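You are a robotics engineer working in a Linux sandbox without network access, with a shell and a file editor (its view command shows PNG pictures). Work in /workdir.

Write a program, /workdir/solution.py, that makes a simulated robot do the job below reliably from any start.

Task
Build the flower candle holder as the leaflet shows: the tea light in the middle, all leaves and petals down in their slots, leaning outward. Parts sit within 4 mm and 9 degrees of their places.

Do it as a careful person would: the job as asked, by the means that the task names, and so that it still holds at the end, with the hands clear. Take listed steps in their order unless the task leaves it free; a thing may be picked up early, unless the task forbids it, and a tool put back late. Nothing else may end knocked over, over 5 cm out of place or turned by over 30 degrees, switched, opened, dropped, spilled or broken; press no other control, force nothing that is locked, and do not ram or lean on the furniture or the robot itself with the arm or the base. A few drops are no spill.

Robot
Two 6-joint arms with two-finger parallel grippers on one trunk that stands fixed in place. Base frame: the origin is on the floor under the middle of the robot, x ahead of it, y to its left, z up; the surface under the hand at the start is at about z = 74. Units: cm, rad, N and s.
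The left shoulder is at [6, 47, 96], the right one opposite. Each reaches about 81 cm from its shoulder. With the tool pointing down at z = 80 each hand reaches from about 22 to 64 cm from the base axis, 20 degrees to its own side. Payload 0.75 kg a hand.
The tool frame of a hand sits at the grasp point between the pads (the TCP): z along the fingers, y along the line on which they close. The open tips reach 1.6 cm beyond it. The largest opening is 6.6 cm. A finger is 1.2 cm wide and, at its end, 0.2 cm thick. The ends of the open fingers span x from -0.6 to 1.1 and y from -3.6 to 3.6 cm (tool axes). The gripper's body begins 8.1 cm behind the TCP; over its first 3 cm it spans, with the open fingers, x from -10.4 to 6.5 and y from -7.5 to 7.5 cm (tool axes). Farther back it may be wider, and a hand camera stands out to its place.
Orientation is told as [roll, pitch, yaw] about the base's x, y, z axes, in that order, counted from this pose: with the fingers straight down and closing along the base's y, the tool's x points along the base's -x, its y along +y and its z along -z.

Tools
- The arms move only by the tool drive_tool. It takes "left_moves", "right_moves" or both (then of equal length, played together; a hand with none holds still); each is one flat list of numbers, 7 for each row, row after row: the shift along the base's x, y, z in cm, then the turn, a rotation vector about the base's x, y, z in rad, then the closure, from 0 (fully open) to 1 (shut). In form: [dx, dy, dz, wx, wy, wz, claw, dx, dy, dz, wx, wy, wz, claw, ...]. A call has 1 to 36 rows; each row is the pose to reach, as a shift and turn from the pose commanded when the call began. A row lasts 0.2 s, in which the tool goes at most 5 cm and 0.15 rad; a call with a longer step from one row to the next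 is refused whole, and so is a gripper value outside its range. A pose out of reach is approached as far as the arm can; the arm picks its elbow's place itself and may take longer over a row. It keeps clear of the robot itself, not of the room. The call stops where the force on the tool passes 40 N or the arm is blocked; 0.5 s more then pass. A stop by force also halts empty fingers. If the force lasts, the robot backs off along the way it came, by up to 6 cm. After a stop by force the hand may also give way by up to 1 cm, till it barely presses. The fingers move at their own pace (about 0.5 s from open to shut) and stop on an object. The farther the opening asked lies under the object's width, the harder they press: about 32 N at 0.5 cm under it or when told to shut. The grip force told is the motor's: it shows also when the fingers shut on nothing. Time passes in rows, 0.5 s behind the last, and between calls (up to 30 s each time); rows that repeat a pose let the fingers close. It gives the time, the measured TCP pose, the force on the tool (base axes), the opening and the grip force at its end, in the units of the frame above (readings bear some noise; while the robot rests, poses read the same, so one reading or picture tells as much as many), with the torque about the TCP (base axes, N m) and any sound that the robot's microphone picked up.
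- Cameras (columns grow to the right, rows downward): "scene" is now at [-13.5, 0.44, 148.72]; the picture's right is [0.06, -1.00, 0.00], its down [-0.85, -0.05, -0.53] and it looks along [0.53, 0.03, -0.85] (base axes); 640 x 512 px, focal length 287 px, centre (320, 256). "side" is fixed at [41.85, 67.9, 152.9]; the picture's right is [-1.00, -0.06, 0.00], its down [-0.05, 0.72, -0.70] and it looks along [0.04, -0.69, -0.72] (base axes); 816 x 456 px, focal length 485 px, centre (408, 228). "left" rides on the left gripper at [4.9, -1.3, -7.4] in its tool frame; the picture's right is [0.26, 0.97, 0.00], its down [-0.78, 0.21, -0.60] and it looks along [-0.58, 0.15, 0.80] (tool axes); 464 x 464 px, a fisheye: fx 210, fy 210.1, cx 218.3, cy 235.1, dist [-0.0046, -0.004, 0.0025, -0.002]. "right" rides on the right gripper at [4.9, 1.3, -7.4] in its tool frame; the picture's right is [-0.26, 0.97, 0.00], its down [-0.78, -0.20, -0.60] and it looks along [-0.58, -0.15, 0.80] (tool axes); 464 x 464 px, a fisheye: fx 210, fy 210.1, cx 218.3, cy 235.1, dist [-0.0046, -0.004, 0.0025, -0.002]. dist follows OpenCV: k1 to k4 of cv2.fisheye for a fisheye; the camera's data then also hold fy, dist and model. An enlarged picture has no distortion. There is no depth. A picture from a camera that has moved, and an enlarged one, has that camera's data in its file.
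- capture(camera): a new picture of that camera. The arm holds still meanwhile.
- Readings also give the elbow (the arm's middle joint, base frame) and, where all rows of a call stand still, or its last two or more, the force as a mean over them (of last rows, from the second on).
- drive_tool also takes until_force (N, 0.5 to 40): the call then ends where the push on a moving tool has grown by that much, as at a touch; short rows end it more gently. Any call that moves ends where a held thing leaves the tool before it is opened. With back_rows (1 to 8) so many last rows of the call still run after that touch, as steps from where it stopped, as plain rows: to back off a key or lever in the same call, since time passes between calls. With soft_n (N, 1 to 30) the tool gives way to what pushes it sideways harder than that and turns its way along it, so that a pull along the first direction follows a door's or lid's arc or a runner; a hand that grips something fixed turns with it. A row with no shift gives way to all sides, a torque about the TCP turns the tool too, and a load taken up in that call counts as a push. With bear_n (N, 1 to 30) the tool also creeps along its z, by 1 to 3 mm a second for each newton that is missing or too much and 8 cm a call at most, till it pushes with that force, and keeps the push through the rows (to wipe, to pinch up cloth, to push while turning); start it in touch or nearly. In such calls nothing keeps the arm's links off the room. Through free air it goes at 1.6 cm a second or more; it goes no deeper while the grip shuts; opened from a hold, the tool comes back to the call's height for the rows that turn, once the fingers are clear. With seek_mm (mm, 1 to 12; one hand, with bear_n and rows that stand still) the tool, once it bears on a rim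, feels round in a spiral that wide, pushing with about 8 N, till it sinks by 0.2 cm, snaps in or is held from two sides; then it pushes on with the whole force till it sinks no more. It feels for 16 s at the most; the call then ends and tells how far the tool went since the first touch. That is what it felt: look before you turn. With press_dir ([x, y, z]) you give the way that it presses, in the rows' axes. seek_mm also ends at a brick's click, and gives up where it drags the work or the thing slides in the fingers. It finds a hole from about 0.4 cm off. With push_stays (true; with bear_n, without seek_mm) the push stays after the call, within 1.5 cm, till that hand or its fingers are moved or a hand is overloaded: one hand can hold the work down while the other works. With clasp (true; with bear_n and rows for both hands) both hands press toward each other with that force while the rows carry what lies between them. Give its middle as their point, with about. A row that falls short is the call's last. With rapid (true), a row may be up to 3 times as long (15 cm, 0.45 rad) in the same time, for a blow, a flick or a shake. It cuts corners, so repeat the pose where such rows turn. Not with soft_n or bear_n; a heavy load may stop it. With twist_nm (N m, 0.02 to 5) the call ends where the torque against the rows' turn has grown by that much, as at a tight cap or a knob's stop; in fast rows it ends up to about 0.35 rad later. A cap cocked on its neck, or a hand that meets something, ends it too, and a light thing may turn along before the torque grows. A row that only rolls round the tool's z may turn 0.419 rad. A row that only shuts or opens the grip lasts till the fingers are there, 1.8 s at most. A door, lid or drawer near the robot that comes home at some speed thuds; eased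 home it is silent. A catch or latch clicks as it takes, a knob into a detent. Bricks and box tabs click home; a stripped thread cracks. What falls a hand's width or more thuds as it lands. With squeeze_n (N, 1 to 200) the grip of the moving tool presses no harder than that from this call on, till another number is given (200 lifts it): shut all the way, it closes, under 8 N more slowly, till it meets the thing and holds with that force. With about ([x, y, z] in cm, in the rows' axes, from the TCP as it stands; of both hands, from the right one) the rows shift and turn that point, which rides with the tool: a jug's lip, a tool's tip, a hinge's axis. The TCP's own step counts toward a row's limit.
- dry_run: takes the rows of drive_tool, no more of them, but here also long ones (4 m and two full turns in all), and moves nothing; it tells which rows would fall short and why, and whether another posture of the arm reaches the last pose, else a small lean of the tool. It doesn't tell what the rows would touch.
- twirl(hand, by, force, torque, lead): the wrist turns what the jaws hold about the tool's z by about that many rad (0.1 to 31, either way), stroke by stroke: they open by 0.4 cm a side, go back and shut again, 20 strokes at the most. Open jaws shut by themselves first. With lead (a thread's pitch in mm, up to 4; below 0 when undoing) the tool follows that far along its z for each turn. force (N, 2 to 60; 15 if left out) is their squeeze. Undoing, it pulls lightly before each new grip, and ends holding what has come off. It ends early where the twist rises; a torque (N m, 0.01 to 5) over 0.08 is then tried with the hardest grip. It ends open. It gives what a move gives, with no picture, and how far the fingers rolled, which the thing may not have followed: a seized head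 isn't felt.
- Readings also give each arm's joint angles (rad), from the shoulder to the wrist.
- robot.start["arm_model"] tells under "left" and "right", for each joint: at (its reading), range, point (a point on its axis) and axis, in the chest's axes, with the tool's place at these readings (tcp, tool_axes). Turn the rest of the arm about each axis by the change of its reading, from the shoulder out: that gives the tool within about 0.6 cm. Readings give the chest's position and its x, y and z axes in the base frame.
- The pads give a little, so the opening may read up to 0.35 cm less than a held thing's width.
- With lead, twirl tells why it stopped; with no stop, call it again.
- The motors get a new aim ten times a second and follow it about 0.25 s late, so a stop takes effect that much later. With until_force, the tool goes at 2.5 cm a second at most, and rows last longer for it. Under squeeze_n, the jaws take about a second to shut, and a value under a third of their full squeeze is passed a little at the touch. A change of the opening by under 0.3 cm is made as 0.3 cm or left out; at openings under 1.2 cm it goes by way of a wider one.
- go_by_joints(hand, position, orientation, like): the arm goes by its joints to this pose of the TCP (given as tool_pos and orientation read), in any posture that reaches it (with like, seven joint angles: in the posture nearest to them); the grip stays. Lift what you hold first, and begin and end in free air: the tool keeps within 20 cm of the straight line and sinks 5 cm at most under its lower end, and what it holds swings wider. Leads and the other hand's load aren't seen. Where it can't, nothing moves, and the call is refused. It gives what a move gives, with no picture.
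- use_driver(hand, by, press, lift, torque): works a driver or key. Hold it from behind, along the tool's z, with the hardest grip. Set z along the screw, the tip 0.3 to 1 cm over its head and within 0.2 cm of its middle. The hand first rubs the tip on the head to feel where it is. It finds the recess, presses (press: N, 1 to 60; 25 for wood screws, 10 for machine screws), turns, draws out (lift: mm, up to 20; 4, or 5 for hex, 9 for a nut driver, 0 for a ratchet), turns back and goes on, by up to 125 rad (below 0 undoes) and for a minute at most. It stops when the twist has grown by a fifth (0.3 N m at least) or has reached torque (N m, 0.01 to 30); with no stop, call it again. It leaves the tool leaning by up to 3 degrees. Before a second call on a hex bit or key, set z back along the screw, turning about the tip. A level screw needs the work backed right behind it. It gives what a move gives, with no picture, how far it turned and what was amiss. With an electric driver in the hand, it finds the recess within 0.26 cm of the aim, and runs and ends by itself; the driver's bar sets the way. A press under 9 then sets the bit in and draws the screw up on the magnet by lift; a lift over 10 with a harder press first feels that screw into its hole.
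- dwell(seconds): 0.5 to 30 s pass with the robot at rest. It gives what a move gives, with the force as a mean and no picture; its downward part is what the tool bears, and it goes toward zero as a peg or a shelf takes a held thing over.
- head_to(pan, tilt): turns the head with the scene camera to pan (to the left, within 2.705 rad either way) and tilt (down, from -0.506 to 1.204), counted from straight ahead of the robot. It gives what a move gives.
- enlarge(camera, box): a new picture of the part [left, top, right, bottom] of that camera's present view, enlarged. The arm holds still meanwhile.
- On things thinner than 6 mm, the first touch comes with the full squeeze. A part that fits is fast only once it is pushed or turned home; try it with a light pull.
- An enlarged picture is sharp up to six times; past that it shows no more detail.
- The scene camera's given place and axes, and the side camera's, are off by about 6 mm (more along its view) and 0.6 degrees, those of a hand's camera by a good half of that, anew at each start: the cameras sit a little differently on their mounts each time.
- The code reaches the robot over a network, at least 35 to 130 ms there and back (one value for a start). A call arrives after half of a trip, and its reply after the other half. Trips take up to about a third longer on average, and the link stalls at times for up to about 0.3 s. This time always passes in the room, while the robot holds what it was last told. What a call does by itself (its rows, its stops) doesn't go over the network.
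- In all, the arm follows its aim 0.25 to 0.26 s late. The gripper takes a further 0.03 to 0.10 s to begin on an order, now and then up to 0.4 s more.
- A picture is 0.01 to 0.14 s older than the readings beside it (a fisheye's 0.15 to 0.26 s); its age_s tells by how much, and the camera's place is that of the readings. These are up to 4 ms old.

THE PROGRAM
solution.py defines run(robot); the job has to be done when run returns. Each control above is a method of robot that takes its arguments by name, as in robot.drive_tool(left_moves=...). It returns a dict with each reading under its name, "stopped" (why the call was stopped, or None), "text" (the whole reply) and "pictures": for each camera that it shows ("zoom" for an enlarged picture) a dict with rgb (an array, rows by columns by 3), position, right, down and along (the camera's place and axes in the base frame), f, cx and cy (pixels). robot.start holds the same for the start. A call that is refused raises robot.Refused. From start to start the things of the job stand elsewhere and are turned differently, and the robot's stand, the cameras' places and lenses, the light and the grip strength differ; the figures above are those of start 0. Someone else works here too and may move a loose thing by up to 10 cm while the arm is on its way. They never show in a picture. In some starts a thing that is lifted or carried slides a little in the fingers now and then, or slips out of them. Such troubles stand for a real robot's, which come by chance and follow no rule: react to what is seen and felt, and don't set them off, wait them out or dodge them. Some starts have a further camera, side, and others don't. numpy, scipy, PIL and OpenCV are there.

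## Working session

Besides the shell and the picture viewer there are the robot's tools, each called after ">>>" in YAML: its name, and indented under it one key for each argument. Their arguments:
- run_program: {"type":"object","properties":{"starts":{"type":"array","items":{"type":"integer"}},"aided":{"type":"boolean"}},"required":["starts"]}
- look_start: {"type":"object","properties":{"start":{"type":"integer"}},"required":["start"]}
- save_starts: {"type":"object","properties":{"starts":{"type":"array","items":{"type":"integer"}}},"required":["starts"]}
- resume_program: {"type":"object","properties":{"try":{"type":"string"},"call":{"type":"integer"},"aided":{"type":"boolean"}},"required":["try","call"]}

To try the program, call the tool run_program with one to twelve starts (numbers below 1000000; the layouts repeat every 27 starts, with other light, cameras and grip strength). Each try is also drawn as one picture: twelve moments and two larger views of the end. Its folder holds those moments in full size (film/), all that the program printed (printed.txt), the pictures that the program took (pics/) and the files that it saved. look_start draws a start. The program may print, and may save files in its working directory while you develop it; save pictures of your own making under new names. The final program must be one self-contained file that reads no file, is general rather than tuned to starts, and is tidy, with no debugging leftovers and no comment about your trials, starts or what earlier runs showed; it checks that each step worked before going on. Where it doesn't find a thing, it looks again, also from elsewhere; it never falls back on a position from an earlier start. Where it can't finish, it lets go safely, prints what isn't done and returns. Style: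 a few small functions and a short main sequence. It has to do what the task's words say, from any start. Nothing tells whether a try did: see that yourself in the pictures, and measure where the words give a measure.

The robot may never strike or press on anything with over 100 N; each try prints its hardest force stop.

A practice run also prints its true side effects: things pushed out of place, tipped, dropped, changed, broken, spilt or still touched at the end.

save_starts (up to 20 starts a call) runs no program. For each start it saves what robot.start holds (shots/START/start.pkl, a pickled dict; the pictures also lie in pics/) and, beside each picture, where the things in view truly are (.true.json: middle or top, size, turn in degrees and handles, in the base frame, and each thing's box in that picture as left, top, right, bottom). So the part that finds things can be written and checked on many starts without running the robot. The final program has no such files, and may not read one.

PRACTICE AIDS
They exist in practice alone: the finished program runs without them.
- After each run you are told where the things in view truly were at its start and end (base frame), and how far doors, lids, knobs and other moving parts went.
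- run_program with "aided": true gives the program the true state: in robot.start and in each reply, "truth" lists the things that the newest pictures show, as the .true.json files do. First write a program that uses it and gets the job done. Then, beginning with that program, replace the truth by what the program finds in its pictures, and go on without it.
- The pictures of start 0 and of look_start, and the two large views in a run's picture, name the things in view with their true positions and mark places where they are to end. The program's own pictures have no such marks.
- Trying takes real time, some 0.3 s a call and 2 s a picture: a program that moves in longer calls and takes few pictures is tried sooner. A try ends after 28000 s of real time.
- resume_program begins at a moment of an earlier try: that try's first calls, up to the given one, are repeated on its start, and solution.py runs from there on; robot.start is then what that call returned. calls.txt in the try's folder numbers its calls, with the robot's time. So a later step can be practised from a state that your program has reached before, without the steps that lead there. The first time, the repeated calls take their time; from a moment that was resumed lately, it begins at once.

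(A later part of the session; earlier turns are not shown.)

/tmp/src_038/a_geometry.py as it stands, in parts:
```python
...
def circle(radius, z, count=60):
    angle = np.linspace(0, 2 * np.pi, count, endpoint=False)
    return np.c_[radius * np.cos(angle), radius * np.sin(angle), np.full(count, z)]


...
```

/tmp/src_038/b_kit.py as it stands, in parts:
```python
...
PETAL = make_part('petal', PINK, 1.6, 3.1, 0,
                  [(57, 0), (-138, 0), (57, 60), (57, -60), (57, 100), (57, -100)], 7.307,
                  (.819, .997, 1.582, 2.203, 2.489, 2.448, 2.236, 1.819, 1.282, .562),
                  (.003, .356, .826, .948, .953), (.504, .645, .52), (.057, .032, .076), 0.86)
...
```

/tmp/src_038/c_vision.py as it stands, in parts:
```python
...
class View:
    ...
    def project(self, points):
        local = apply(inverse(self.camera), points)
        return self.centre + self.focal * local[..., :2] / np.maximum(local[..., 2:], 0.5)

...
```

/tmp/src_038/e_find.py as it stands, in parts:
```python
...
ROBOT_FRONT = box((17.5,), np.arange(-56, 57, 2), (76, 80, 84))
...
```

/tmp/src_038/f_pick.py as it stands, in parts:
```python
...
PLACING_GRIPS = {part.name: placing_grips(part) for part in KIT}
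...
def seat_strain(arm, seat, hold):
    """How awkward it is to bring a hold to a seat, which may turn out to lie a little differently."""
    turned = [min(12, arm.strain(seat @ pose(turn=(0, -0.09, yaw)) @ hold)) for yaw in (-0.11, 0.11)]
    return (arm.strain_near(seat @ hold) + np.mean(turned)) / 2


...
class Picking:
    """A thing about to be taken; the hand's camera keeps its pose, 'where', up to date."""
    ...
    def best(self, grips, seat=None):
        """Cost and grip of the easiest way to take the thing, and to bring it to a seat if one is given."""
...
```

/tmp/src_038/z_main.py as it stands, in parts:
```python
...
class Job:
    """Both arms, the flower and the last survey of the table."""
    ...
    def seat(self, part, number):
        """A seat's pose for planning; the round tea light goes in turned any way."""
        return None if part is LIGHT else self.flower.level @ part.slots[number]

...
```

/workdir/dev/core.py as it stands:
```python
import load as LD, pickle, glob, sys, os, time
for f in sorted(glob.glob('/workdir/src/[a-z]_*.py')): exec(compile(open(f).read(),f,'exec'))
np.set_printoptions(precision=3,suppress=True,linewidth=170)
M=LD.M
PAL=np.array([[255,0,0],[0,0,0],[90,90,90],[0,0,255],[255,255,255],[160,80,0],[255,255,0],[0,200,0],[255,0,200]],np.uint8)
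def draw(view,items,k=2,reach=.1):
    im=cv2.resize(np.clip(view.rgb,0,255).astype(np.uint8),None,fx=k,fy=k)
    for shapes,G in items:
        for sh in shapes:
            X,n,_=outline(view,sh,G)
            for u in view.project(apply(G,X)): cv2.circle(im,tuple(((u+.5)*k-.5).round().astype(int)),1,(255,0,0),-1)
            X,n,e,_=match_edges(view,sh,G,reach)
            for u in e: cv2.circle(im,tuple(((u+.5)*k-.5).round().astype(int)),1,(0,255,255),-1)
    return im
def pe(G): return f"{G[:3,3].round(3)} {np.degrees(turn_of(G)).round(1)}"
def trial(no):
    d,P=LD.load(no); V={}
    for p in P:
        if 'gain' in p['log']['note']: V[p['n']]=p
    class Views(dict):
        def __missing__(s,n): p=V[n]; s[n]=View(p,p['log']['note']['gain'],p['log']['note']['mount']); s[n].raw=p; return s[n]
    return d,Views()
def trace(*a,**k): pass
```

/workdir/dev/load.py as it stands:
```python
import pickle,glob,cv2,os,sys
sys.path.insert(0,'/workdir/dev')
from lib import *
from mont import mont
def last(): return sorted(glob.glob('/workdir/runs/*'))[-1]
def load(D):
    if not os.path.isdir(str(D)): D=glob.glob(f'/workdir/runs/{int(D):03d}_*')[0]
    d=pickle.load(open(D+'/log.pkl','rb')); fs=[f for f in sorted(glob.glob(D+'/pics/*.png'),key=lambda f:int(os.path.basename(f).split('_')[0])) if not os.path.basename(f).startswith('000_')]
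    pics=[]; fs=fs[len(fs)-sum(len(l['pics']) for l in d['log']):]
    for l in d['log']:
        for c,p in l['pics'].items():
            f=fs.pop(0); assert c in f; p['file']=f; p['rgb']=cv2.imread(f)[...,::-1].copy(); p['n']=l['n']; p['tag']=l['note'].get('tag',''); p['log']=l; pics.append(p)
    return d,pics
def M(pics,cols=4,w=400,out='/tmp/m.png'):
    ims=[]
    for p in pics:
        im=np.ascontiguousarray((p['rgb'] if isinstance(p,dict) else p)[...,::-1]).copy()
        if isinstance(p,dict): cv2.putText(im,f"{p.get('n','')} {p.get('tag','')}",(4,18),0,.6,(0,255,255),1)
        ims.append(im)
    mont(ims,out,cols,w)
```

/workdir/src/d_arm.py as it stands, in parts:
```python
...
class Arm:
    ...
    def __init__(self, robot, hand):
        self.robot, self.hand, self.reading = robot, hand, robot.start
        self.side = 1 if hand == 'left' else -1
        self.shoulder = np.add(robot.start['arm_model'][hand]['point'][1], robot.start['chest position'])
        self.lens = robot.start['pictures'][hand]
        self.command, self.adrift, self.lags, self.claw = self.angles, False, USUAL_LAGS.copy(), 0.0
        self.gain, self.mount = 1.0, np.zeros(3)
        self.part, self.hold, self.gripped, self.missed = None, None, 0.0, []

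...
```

View /tmp/m.png

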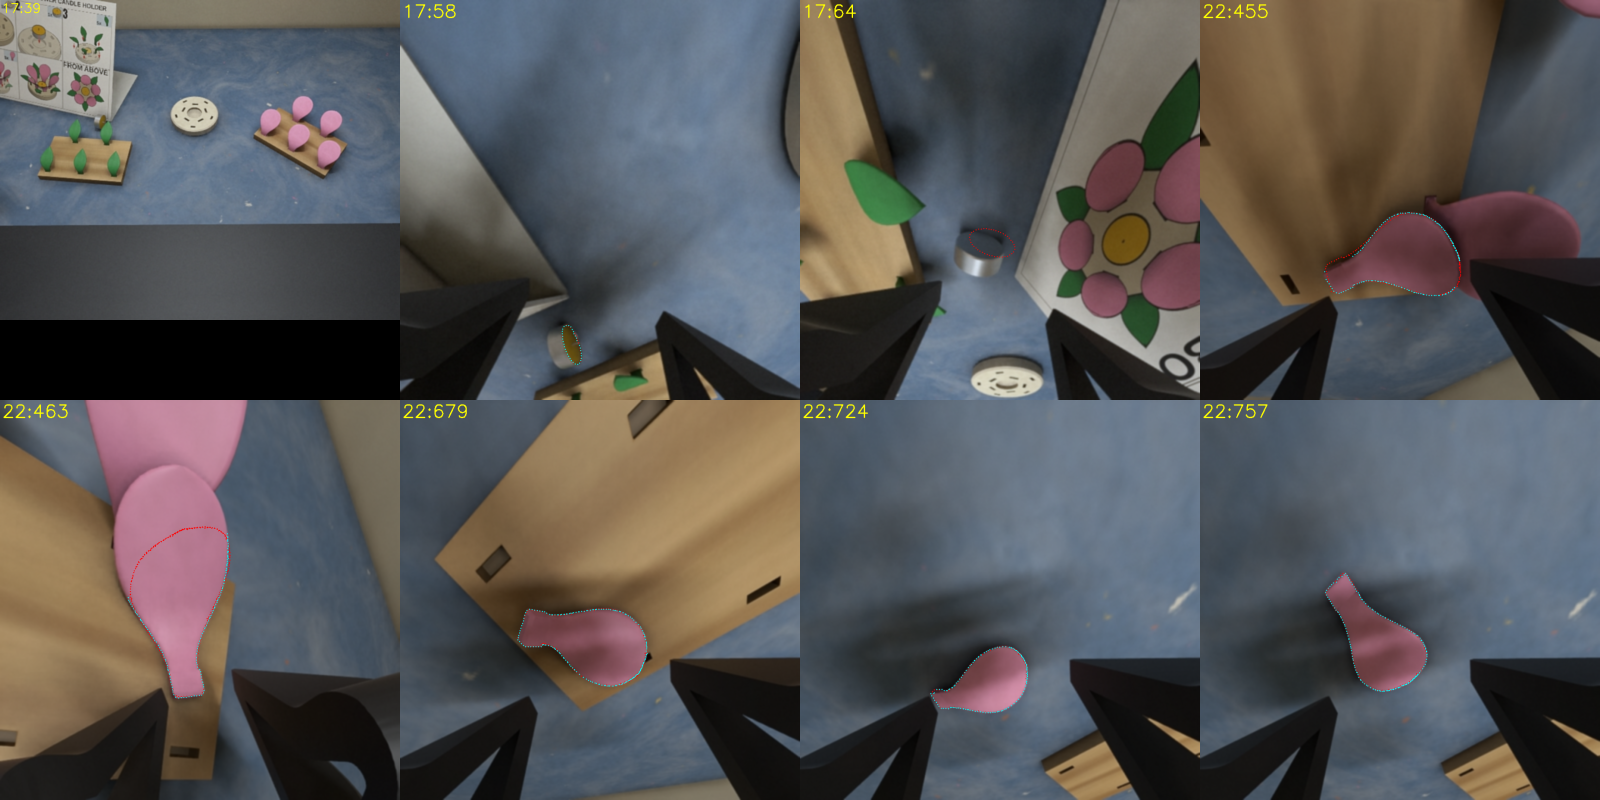

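```bash
cd /workdir/dev; cat > t.py <<'E'
from core import *
import types
d,V=trial('/workdir/runs/038_start22')
start=dict(d['start']); start['pictures']={h:dict(f=210,cx=218.3,cy=235.1) for h in('left','right')}
job=Job(types.SimpleNamespace(start=start)); fl=job.flower
fl.pose=[x for x in d['notes'] if x['tag']=='  track' and x['n']<670][-1]['pose']
nums=[(x['n'],x['number']) for x in d['notes'] if x['tag']=='=====' and x['part']=='petal']; print(nums)
w=[x for x in d['notes'] if x['tag']=='lying' and x['n']==757][0]['G']
for arm in job.arms:
    print(arm.hand,'seat only',[round(min(g.cost+seat_strain(arm,job.seat(PETAL,k),g.hold) for g in PLACING_GRIPS['petal']),1) for k in range(5)])
    p=Picking(arm,fl,ROBOT_FRONT,PETAL,w); print('  direct',[round(p.best(PLACING_GRIPS['petal'],job.seat(PETAL,k))[0],1) for k in range(5)])
d,V=trial('/workdir/runs/038_start17'); out=[]
v=V[39]; u=v.project(np.array([50.7,26.8,76])).astype(int); sl=np.s_[u[1]-40:u[1]+40,u[0]-40:u[0]+40]
out+=[np.clip(v.rgb,0,255).astype(np.uint8)[sl],PAL[v.classes][sl]]
out.append(np.clip(3*np.abs(v.rgb-V[16].rgb).max(-1),0,255).astype(np.uint8)[::1,:512,None].repeat(3,2))
for n in (43,48):
    v=V[n]; im=np.clip(v.rgb,0,255).astype(np.uint8).copy(); cv2.circle(im,tuple(v.project(np.array([50.7,26.8,76])).astype(int)),25,(255,0,0),1); out.append(im)
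M([cv2.resize(o,(400,400),interpolation=0) for o in out],3,400)
E
python t.py
```

```text
[(333, 4), (376, 2), (419, 3), (569, 1), (623, 0)]
left seat only [np.float64(0.0), np.float64(0.3), np.float64(0.3), np.float64(0.0), np.float64(0.0)]
  direct [inf, inf, inf, inf, inf]
right seat only [np.float64(0.0), np.float64(0.0), np.float64(0.1), np.float64(2.2), np.float64(0.1)]
  direct [np.float64(0.0), np.float64(0.0), np.float64(0.1), np.float64(8.2), np.float64(0.1)]
```

View /tmp/m.png

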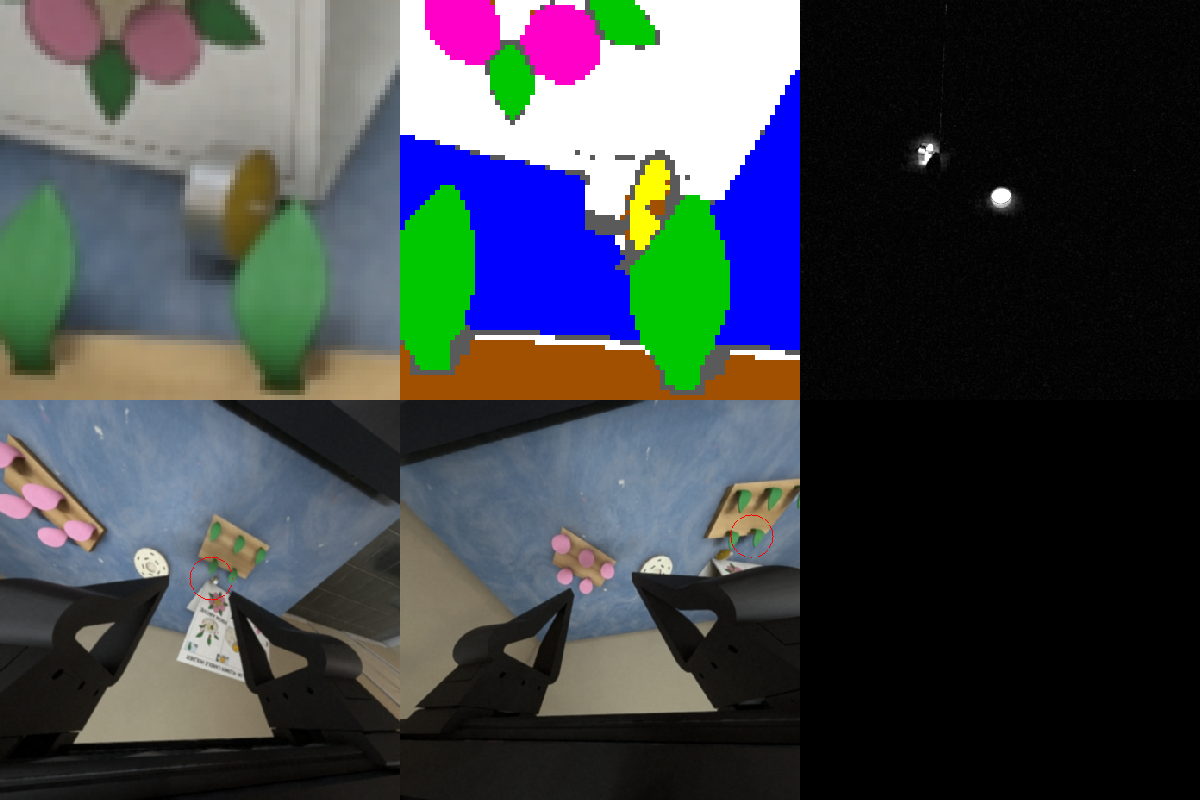

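```bash
cd /workdir; wc -l src/*; cat src/a_geometry.py src/b_kit.py src/c_vision.py
```

```text
   81 src/a_geometry.py
   94 src/b_kit.py
  160 src/c_vision.py
  211 src/d_arm.py
  188 src/e_find.py
  220 src/f_pick.py
   64 src/g_base.py
  116 src/h_place.py
  116 src/i_stray.py
  200 src/z_main.py
 1450 total
"""Builds the flower candle holder: tea light, five leaves, five petals.

Poses are 4x4 matrices in the robot's base frame; lengths are in cm.
"""
import itertools
from collections import namedtuple

import cv2
import numpy as np
from scipy.interpolate import CubicSpline
from scipy.optimize import linear_sum_assignment
from scipy.spatial import KDTree
from scipy.spatial.transform import Rotation

# ---------------------------------------------------------------- geometry

DOWN = np.diag([-1.0, 1.0, -1.0])


def pose(place=(0, 0, 0), turn=(0, 0, 0)):
    matrix = np.eye(4)
    matrix[:3, :3] = cv2.Rodrigues(np.array(turn, float))[0]
    matrix[:3, 3] = place
    return matrix


def frame(axes, place):
    return pose(place, Rotation.from_matrix(axes).as_rotvec())


def inverse(matrix):
    return np.linalg.inv(matrix)


def apply(matrix, points):
    return np.asarray(points, float) @ matrix[:3, :3].T + matrix[:3, 3]


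def turn_of(matrix):
    return Rotation.from_matrix(matrix[:3, :3]).as_rotvec()


def angle_between(a, b):
    return np.arccos(np.clip((np.sum(a[:3, :3] * b[:3, :3]) - 1) / 2, -1, 1))


def heading(matrix):
    return np.arctan2(matrix[1, 0], matrix[0, 0])


def upright(place, yaw=0.0):
    return pose(place, (0, 0, yaw))


def raised(matrix, height):
    return pose((0, 0, height)) @ matrix


def swung(degrees, about):
    """A turn about the y axis through a point."""
    return pose(about, (0, np.radians(degrees), 0)) @ pose(np.negative(about))


def aim(place, azimuth=0.0, pitch=0.0, roll=0.0, twist=0.0):
    """Tool at a place, fingers leaning from straight down toward an azimuth (degrees)."""
    turn = Rotation.from_euler('ZXY', [azimuth, roll, -pitch], degrees=True).as_matrix()
    return frame(turn @ DOWN, place) @ upright((0, 0, 0), np.radians(twist))


def circle(radius, z, count=60):
    angle = np.linspace(0, 2 * np.pi, count, endpoint=False)
    return np.c_[radius * np.cos(angle), radius * np.sin(angle), np.full(count, z)]


def box(xs, ys, zs):
    return np.array(list(itertools.product(xs, ys, zs)), float)


def slab(length, width, heights):
    return box((-length / 2, length / 2), (-width / 2, width / 2), heights)


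# ---------------------------------------------------------------- the kit

UNSEEN, FINGER, DARK, CLOTH, CREAM, WOOD, WAX, GREEN, PINK = range(9)

# The outline of a union of convex pieces, with the colours expected on its two sides.
Shape = namedtuple('Shape', 'pieces inside outside by_warmth', defaults=[False])
Part = namedtuple('Part', 'name colour shape solid face waist width depth tab slots rests')

TABLE_TOP, STAND_TOP, BASE_TOP = 74.0, 75.8, 76.4
STAND_SLOTS = [(-4.5, -8), (-4.5, 0), (-4.5, 8), (4.5, -4), (4.5, 4)]
BASE_RADIUS, HOLE_DEPTH = 6.3, 0.7
LIGHT_RADIUS, LIGHT_HEIGHT = 1.9, 1.65
TAB_LENGTH, TAB_THICKNESS, SLOT_PLAY = 1.3, 0.5, 0.04
TAB_MIDDLE = (0, 0, -0.6)
SLOUCH = swung(3, TAB_MIDDLE)  # a free part leans outward by its slot's play


def blade_surface(length, widths, leans, thickness, cupping, squareness):
    """Rings of points along a blade that rises from the origin and leans toward x."""
    def along(values, where):
        return CubicSpline(np.linspace(0, 1, len(values)), values)(where)

    station = np.linspace(0, 0.99, 30)[:, None]
    share, fine = np.sin(station * np.pi / 2), np.linspace(0.0025, 0.9975, 200)
    spine = np.r_[0, np.cumsum(np.exp(1j * along(leans, fine)))] * length / len(fine)
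    spine = np.interp(share, np.linspace(0, 1, len(spine)), spine)
    width, depth = along([*widths, 0], station), along(thickness, share) / 2
    ring = circle(1, 0, 24)[:, :2].T
    across, through = np.sign(ring) * np.abs(ring) ** squareness
    y = width * across
    off = depth * width / np.hypot(width, depth / 2) * through - along(cupping, share) * y ** 2
    point = spine + 1j * off * np.exp(1j * along(leans, share))
    return np.stack([point.imag, y, point.real], -1)


def resting(solid, waist, swing, roll):
    """The pose of a thing that lies swung and rolled (degrees) on the plane z = 0, its waist over the origin."""
    turned = pose(turn=(np.radians(roll), 0, 0)) @ swung(swing, (0, 0, 0)) @ pose(-waist)
    return raised(turned, -apply(turned, solid)[:, 2].min())


def make_part(name, colour, tab_width, slot_radius, first_slot, rests, *blade):
    rings = blade_surface(*blade)
    tab = np.vstack([slab(TAB_THICKNESS, tab_width, (0, 0.2 - TAB_LENGTH)),
                     slab(TAB_THICKNESS - 0.24, tab_width - 0.24, (-TAB_LENGTH,))])
    pieces = [tab] + [np.vstack(pair) for pair in zip(rings, rings[1:])]
    widest = rings[rings[:, 0, 1].argmax(), 0]
    slots = [upright((0, 0, 0), np.radians(first_slot + 72 * k)) @ pose((slot_radius, 0, 0)) for k in range(5)]
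    others = [c for c in (DARK, CLOTH, CREAM, WOOD, WAX, GREEN, PINK) if c != colour]
    solid, waist = np.vstack([tab, *rings[::2, ::3]]), widest * (1, 0, 1)
    return Part(name, colour, Shape(pieces, [colour], others), solid, rings[3:22:2, 4:9:2].reshape(-1, 3), waist,
                2 * widest[1], TAB_LENGTH, tab_width, slots, [resting(solid, waist, *rest) for rest in rests])


def make_light():
    solid, waist = np.vstack([circle(LIGHT_RADIUS, z, 24) for z in (0, -LIGHT_HEIGHT)]), np.array([0, 0, -0.8])
    wax = Shape([circle(1.82, 0)], [WAX], [FINGER, DARK, CLOTH, CREAM, WOOD], True)
    return Part('tea light', WAX, wax, solid, circle(0.9, 0, 12), waist, 2 * LIGHT_RADIUS, HOLE_DEPTH, None,
                [pose((0, 0, LIGHT_HEIGHT - HOLE_DEPTH))], [resting(solid, waist, swing, 0) for swing in (0, 90)])


# Of the ways to lie or lean, the first is the one from which a thing can be taken to be put in.
LEAF = make_part('leaf', GREEN, 1.2, 4.9, 36, [(48, 0), (-152, 0), (50, 47), (50, -47)], 6.5,
                 (.621, .743, 1.166, 1.484, 1.433, 1.21, .871, .522, .237, .106),
                 (-.106, .502, 1.107, 1.248, 1.324), (.511, .432, .386), (-.006, -.004, -.146), 0.59)
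PETAL = make_part('petal', PINK, 1.6, 3.1, 0,
                  [(57, 0), (-138, 0), (57, 60), (57, -60), (57, 100), (57, -100)], 7.307,
                  (.819, .997, 1.582, 2.203, 2.489, 2.448, 2.236, 1.819, 1.282, .562),
                  (.003, .356, .826, .948, .953), (.504, .645, .52), (.057, .032, .076), 0.86)
LIGHT = make_light()
KIT = LIGHT, LEAF, PETAL

RIM = Shape([np.vstack([circle(6.0, 0), circle(BASE_RADIUS, -0.3)])], [CREAM, WOOD], [DARK, CLOTH])


def placed(shape, where):
    return shape._replace(pieces=[apply(where, piece) for piece in shape.pieces])


def blade_of(part):
    return part.shape._replace(pieces=part.shape.pieces[1:])


def slot_shape(part, numbers):
    mouth = slab(TAB_THICKNESS + SLOT_PLAY, part.tab + SLOT_PLAY, (0,))
    return Shape([apply(part.slots[k], mouth) for k in numbers], [DARK], [CREAM, WOOD])


def fingertips(opening):
    tip = np.array([(-.2, 0, 1.58), (.8, 0, 1.58), (-.2, .16, 1.58), (.8, .16, 1.58),
                    (-.75, .15, 0), (.95, .15, 0), (-.4, .95, 0), (1.12, .87, 0)]) + (0, opening / 2, 0)
    return Shape([tip, tip * (1, -1, 1)], [FINGER, DARK], [CLOTH, CREAM, WOOD, WAX, GREEN, PINK])


# ---------------------------------------------------------------- pictures

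class View:
    """An enlarged picture with its camera and a colour class for every pixel."""

    def __init__(self, picture, gain=1.0, mount=(0, 0, 0)):
        axes = np.array([picture['right'], picture['down'], picture['along']]).T
        self.camera = frame(axes, picture['position']) @ pose(mount)
        self.focal, self.centre = picture['f'], np.array([picture['cx'], picture['cy']])
        self.rgb = cv2.GaussianBlur((picture['rgb'] * gain).astype(np.float32), (0, 0), 0.7)
        self.classes = classify(self.rgb)

    def depth(self, points):
        return np.maximum(apply(inverse(self.camera), points)[..., 2], 0.5)

    def project(self, points):
        local = apply(inverse(self.camera), points)
        return self.centre + self.focal * local[..., :2] / np.maximum(local[..., 2:], 0.5)

    def classes_at(self, points):
        return sample(self.classes, self.project(points), cv2.INTER_NEAREST)

    def hide(self, shape, where, margin):
        """Blanks out a thing that is accounted for, with a margin in pixels."""
        self.classes[cv2.dilate(outline(self, shape, where)[2], np.ones((2 * margin + 1,) * 2)) > 0] = UNSEEN


def sample(image, pixels, how=cv2.INTER_LINEAR):
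    found = cv2.remap(image, np.atleast_2d(pixels[..., 0]).astype(np.float32),
                      np.atleast_2d(pixels[..., 1]).astype(np.float32), how)
    return found.reshape(pixels.shape[:-1] + image.shape[2:])


def warmth_of(rgb):
    return (rgb[..., 0] - rgb[..., 2]) / (rgb.max(-1) + 15)


def classify(rgb):
    red, green, blue = rgb.transpose(2, 0, 1)
    top, warmth = rgb.max(2), warmth_of(rgb)
    scale = top + 15
    rules = [(GREEN, (green - np.maximum(red, blue) > 0.1 * scale) & (top > 30)),
             (PINK, (red - green > 0.13 * scale) & (blue - green > -0.04 * scale) & (top > 50)),
             (DARK, top < 52),
             (WAX, warmth > 0.58),
             (CLOTH, warmth < -0.04),
             (DARK, top < 0.68 * cv2.dilate(top, np.ones((9, 9), np.uint8))),
             (WOOD, warmth > 0.28)]
    classes = np.select([test for _, test in rules], [name for name, _ in rules], CREAM).astype(np.uint8)
    blobs = cv2.connectedComponents(((top < 52) & (classes == DARK)).astype(np.uint8))[1]
    from_border = np.setdiff1d(np.r_[blobs[-1], blobs[:, 0], blobs[:, -1]], 0)
    classes[np.isin(blobs, from_border)] = FINGER
    return classes


def white_balance(view):
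    """Channel gains that give the table cloth its usual blue."""
    grid = box(np.arange(28, 62, 0.5), np.arange(-45, 45, 0.5), (TABLE_TOP,))
    colours = sample(view.rgb, view.project(grid))
    colours = colours[colours.max(1) > 55]
    warmth = (colours[:, 0] - colours[:, 2]) / colours.max(1)
    cloth = np.median(colours[warmth < np.percentile(warmth, 70)], axis=0)
    return np.array([0.85, 1.0, 1.17]) * cloth[1] / cloth


def outline(view, shape, where):
    """Points of a shape that lie on its outline in a picture, their outward normals there, and its mask."""
    mask = np.zeros(view.classes.shape, np.uint8)
    points, normals = [np.zeros((0, 3))], [np.zeros((0, 2))]
    for piece in shape.pieces:
        pixels = view.project(apply(where, piece)).astype(np.float32)
        first = cv2.convexHull(pixels, returnPoints=False).ravel()
        second = np.roll(first, -1)
        cv2.fillConvexPoly(mask, (pixels[first] * 16).astype(np.int32), 1, shift=4)
        sides = pixels[second] - pixels[first]
        lengths = np.linalg.norm(sides, axis=1) + 1e-6
        marks = np.arange(1.5, lengths.sum(), max(3, lengths.sum() / 200))
        side = np.searchsorted(np.cumsum(lengths), marks).clip(0, len(sides) - 1)
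        left = ((np.cumsum(lengths)[side] - marks) / lengths[side])[:, None]
        points.append(piece[first[side]] * left + piece[second[side]] * (1 - left))
        normals.append(sides[side, ::-1] * (1, -1) / lengths[side, None])
    points, normals = np.vstack(points), np.vstack(normals)
    beyond = view.project(apply(where, points)) + 1.8 * normals
    free = (beyond > 4).all(1) & (beyond < np.array(mask.shape[::-1]) - 5).all(1)
    free[free] = mask[tuple(beyond[free].round().astype(int).T[::-1])] == 0
    return points[free], normals[free], mask


def match_edges(view, shape, where, reach, lowest=-np.inf):
    """Outline points that have a fitting edge within reach (cm): points, normals, edge pixels, number sought."""
    points, normals, _ = outline(view, shape, where)
    points, normals = points[points[:, 2] > lowest], normals[points[:, 2] > lowest]
    if not len(points):
        return points, normals, normals, 0
    pixels = view.project(apply(where, points))
    span = int(max(2, reach * view.focal / view.depth(apply(where, points)).mean())) + 3
    steps = np.arange(-span, span + 0.1, 0.5)
    lines = pixels[:, None] + steps[:, None] * normals[:, None]
    classes, colours = sample(view.classes, lines, cv2.INTER_NEAREST), sample(view.rgb, lines)
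    if shape.by_warmth:
        colours = 350 * warmth_of(colours)[..., None]
    fitting = np.isin(classes[:, :-10], shape.inside) & np.isin(classes[:, 10:], shape.outside)
    slope = np.linalg.norm(np.gradient(colours, axis=1), axis=2)
    strength = slope[:, 5:-5] * fitting * (1 - 0.6 * np.abs(steps[5:-5]) / span)
    near = strength.argmax(1)[:, None] + np.arange(2, 9)
    weights = np.take_along_axis(slope, near, 1) ** 3 + 1e-9
    edges = pixels + normals * ((steps[near] * weights).sum(1) / weights.sum(1))[:, None]
    good = strength.max(1) > 3
    in_sight = good | np.isin(classes[:, 2 * span - 6:2 * span + 7], shape.inside + shape.outside).all(1)
    return points[good], normals[good], edges[good], max(in_sight.sum(), len(points) / 4)


def fit(views, shapes, start, slack, reaches, pivot=(0, 0, 0), prior=None, lowest=-np.inf):
    """The pose at which the shapes lie on the pictures' edges, and the share of their outline that does.

    slack tells how far it may be from the prior: degrees about and cm along its own axes, at the pivot.
    """
    where, about = start, pose(pivot)
    prior = start if prior is None else prior
    stiffness = 1 / np.r_[np.radians(slack[:3]), slack[3:]]
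    for reach in reaches:
        matches = [(view, *match_edges(view, shape, where, reach, lowest)) for view in views for shape in shapes]
        for _ in range(4):
            off = inverse(prior @ about) @ where @ about
            rows, gaps, hits = [np.diag(stiffness)], [-stiffness * np.r_[turn_of(off), off[:3, 3]]], 0
            for view, points, normals, edges, _ in matches:
                pixels = view.project(apply(where, points))
                gap = ((edges - pixels) * normals).sum(1)
                pull = np.stack([((view.project(apply(where, points + step)) - pixels) * normals).sum(1)
                                 for step in 0.01 * np.eye(3)], 1) / 0.01
                tolerance = np.maximum(0.6, reach / 3 * np.linalg.norm(pull, axis=1))
                weight = 0.7 / np.hypot(tolerance, gap)
                rows.append(np.c_[np.cross(points - pivot, pull), pull] * weight[:, None])
                gaps.append(gap * weight)
                hits += (np.abs(gap) < 1.5 * tolerance).sum()
            step = np.linalg.lstsq(np.vstack(rows), np.concatenate(gaps), rcond=None)[0]
            where = where @ about @ pose(step[3:], step[:3]) @ inverse(about)
    return where, hits / max(1, sum(match[-1] for match in matches))


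def template_of(view, shape, where):
    """Rates pixels in a shape's colour: for it where it covers them, against it just outside."""
    mask = outline(view, shape, where)[2]
    return (1.7 * mask - 0.7 * cv2.dilate(mask, np.ones((11, 11), np.uint8))).astype(np.float32)


def slide_onto(view, shape, where, radius):
    """Shifts a pose across the line of sight, by up to radius (cm), to where the picture shows the shape."""
    template = template_of(view, shape, where)
    if not template.any():
        return where
    depth = view.depth(where[:3, 3])
    reach = int(np.clip(radius * view.focal / depth, 1, 200))
    seen = np.pad(np.isin(view.classes, shape.inside), reach).astype(np.float32)
    scores = cv2.matchTemplate(seen, template, cv2.TM_CCORR)
    offsets = np.mgrid[-reach:reach + 1, -reach:reach + 1][::-1].reshape(2, -1).T
    best = offsets[(scores.ravel() * (1 - 0.3 * (offsets ** 2).sum(1) / reach ** 2)).argmax()]
    return pose(view.camera[:3, :2] @ best * depth / view.focal) @ where
```

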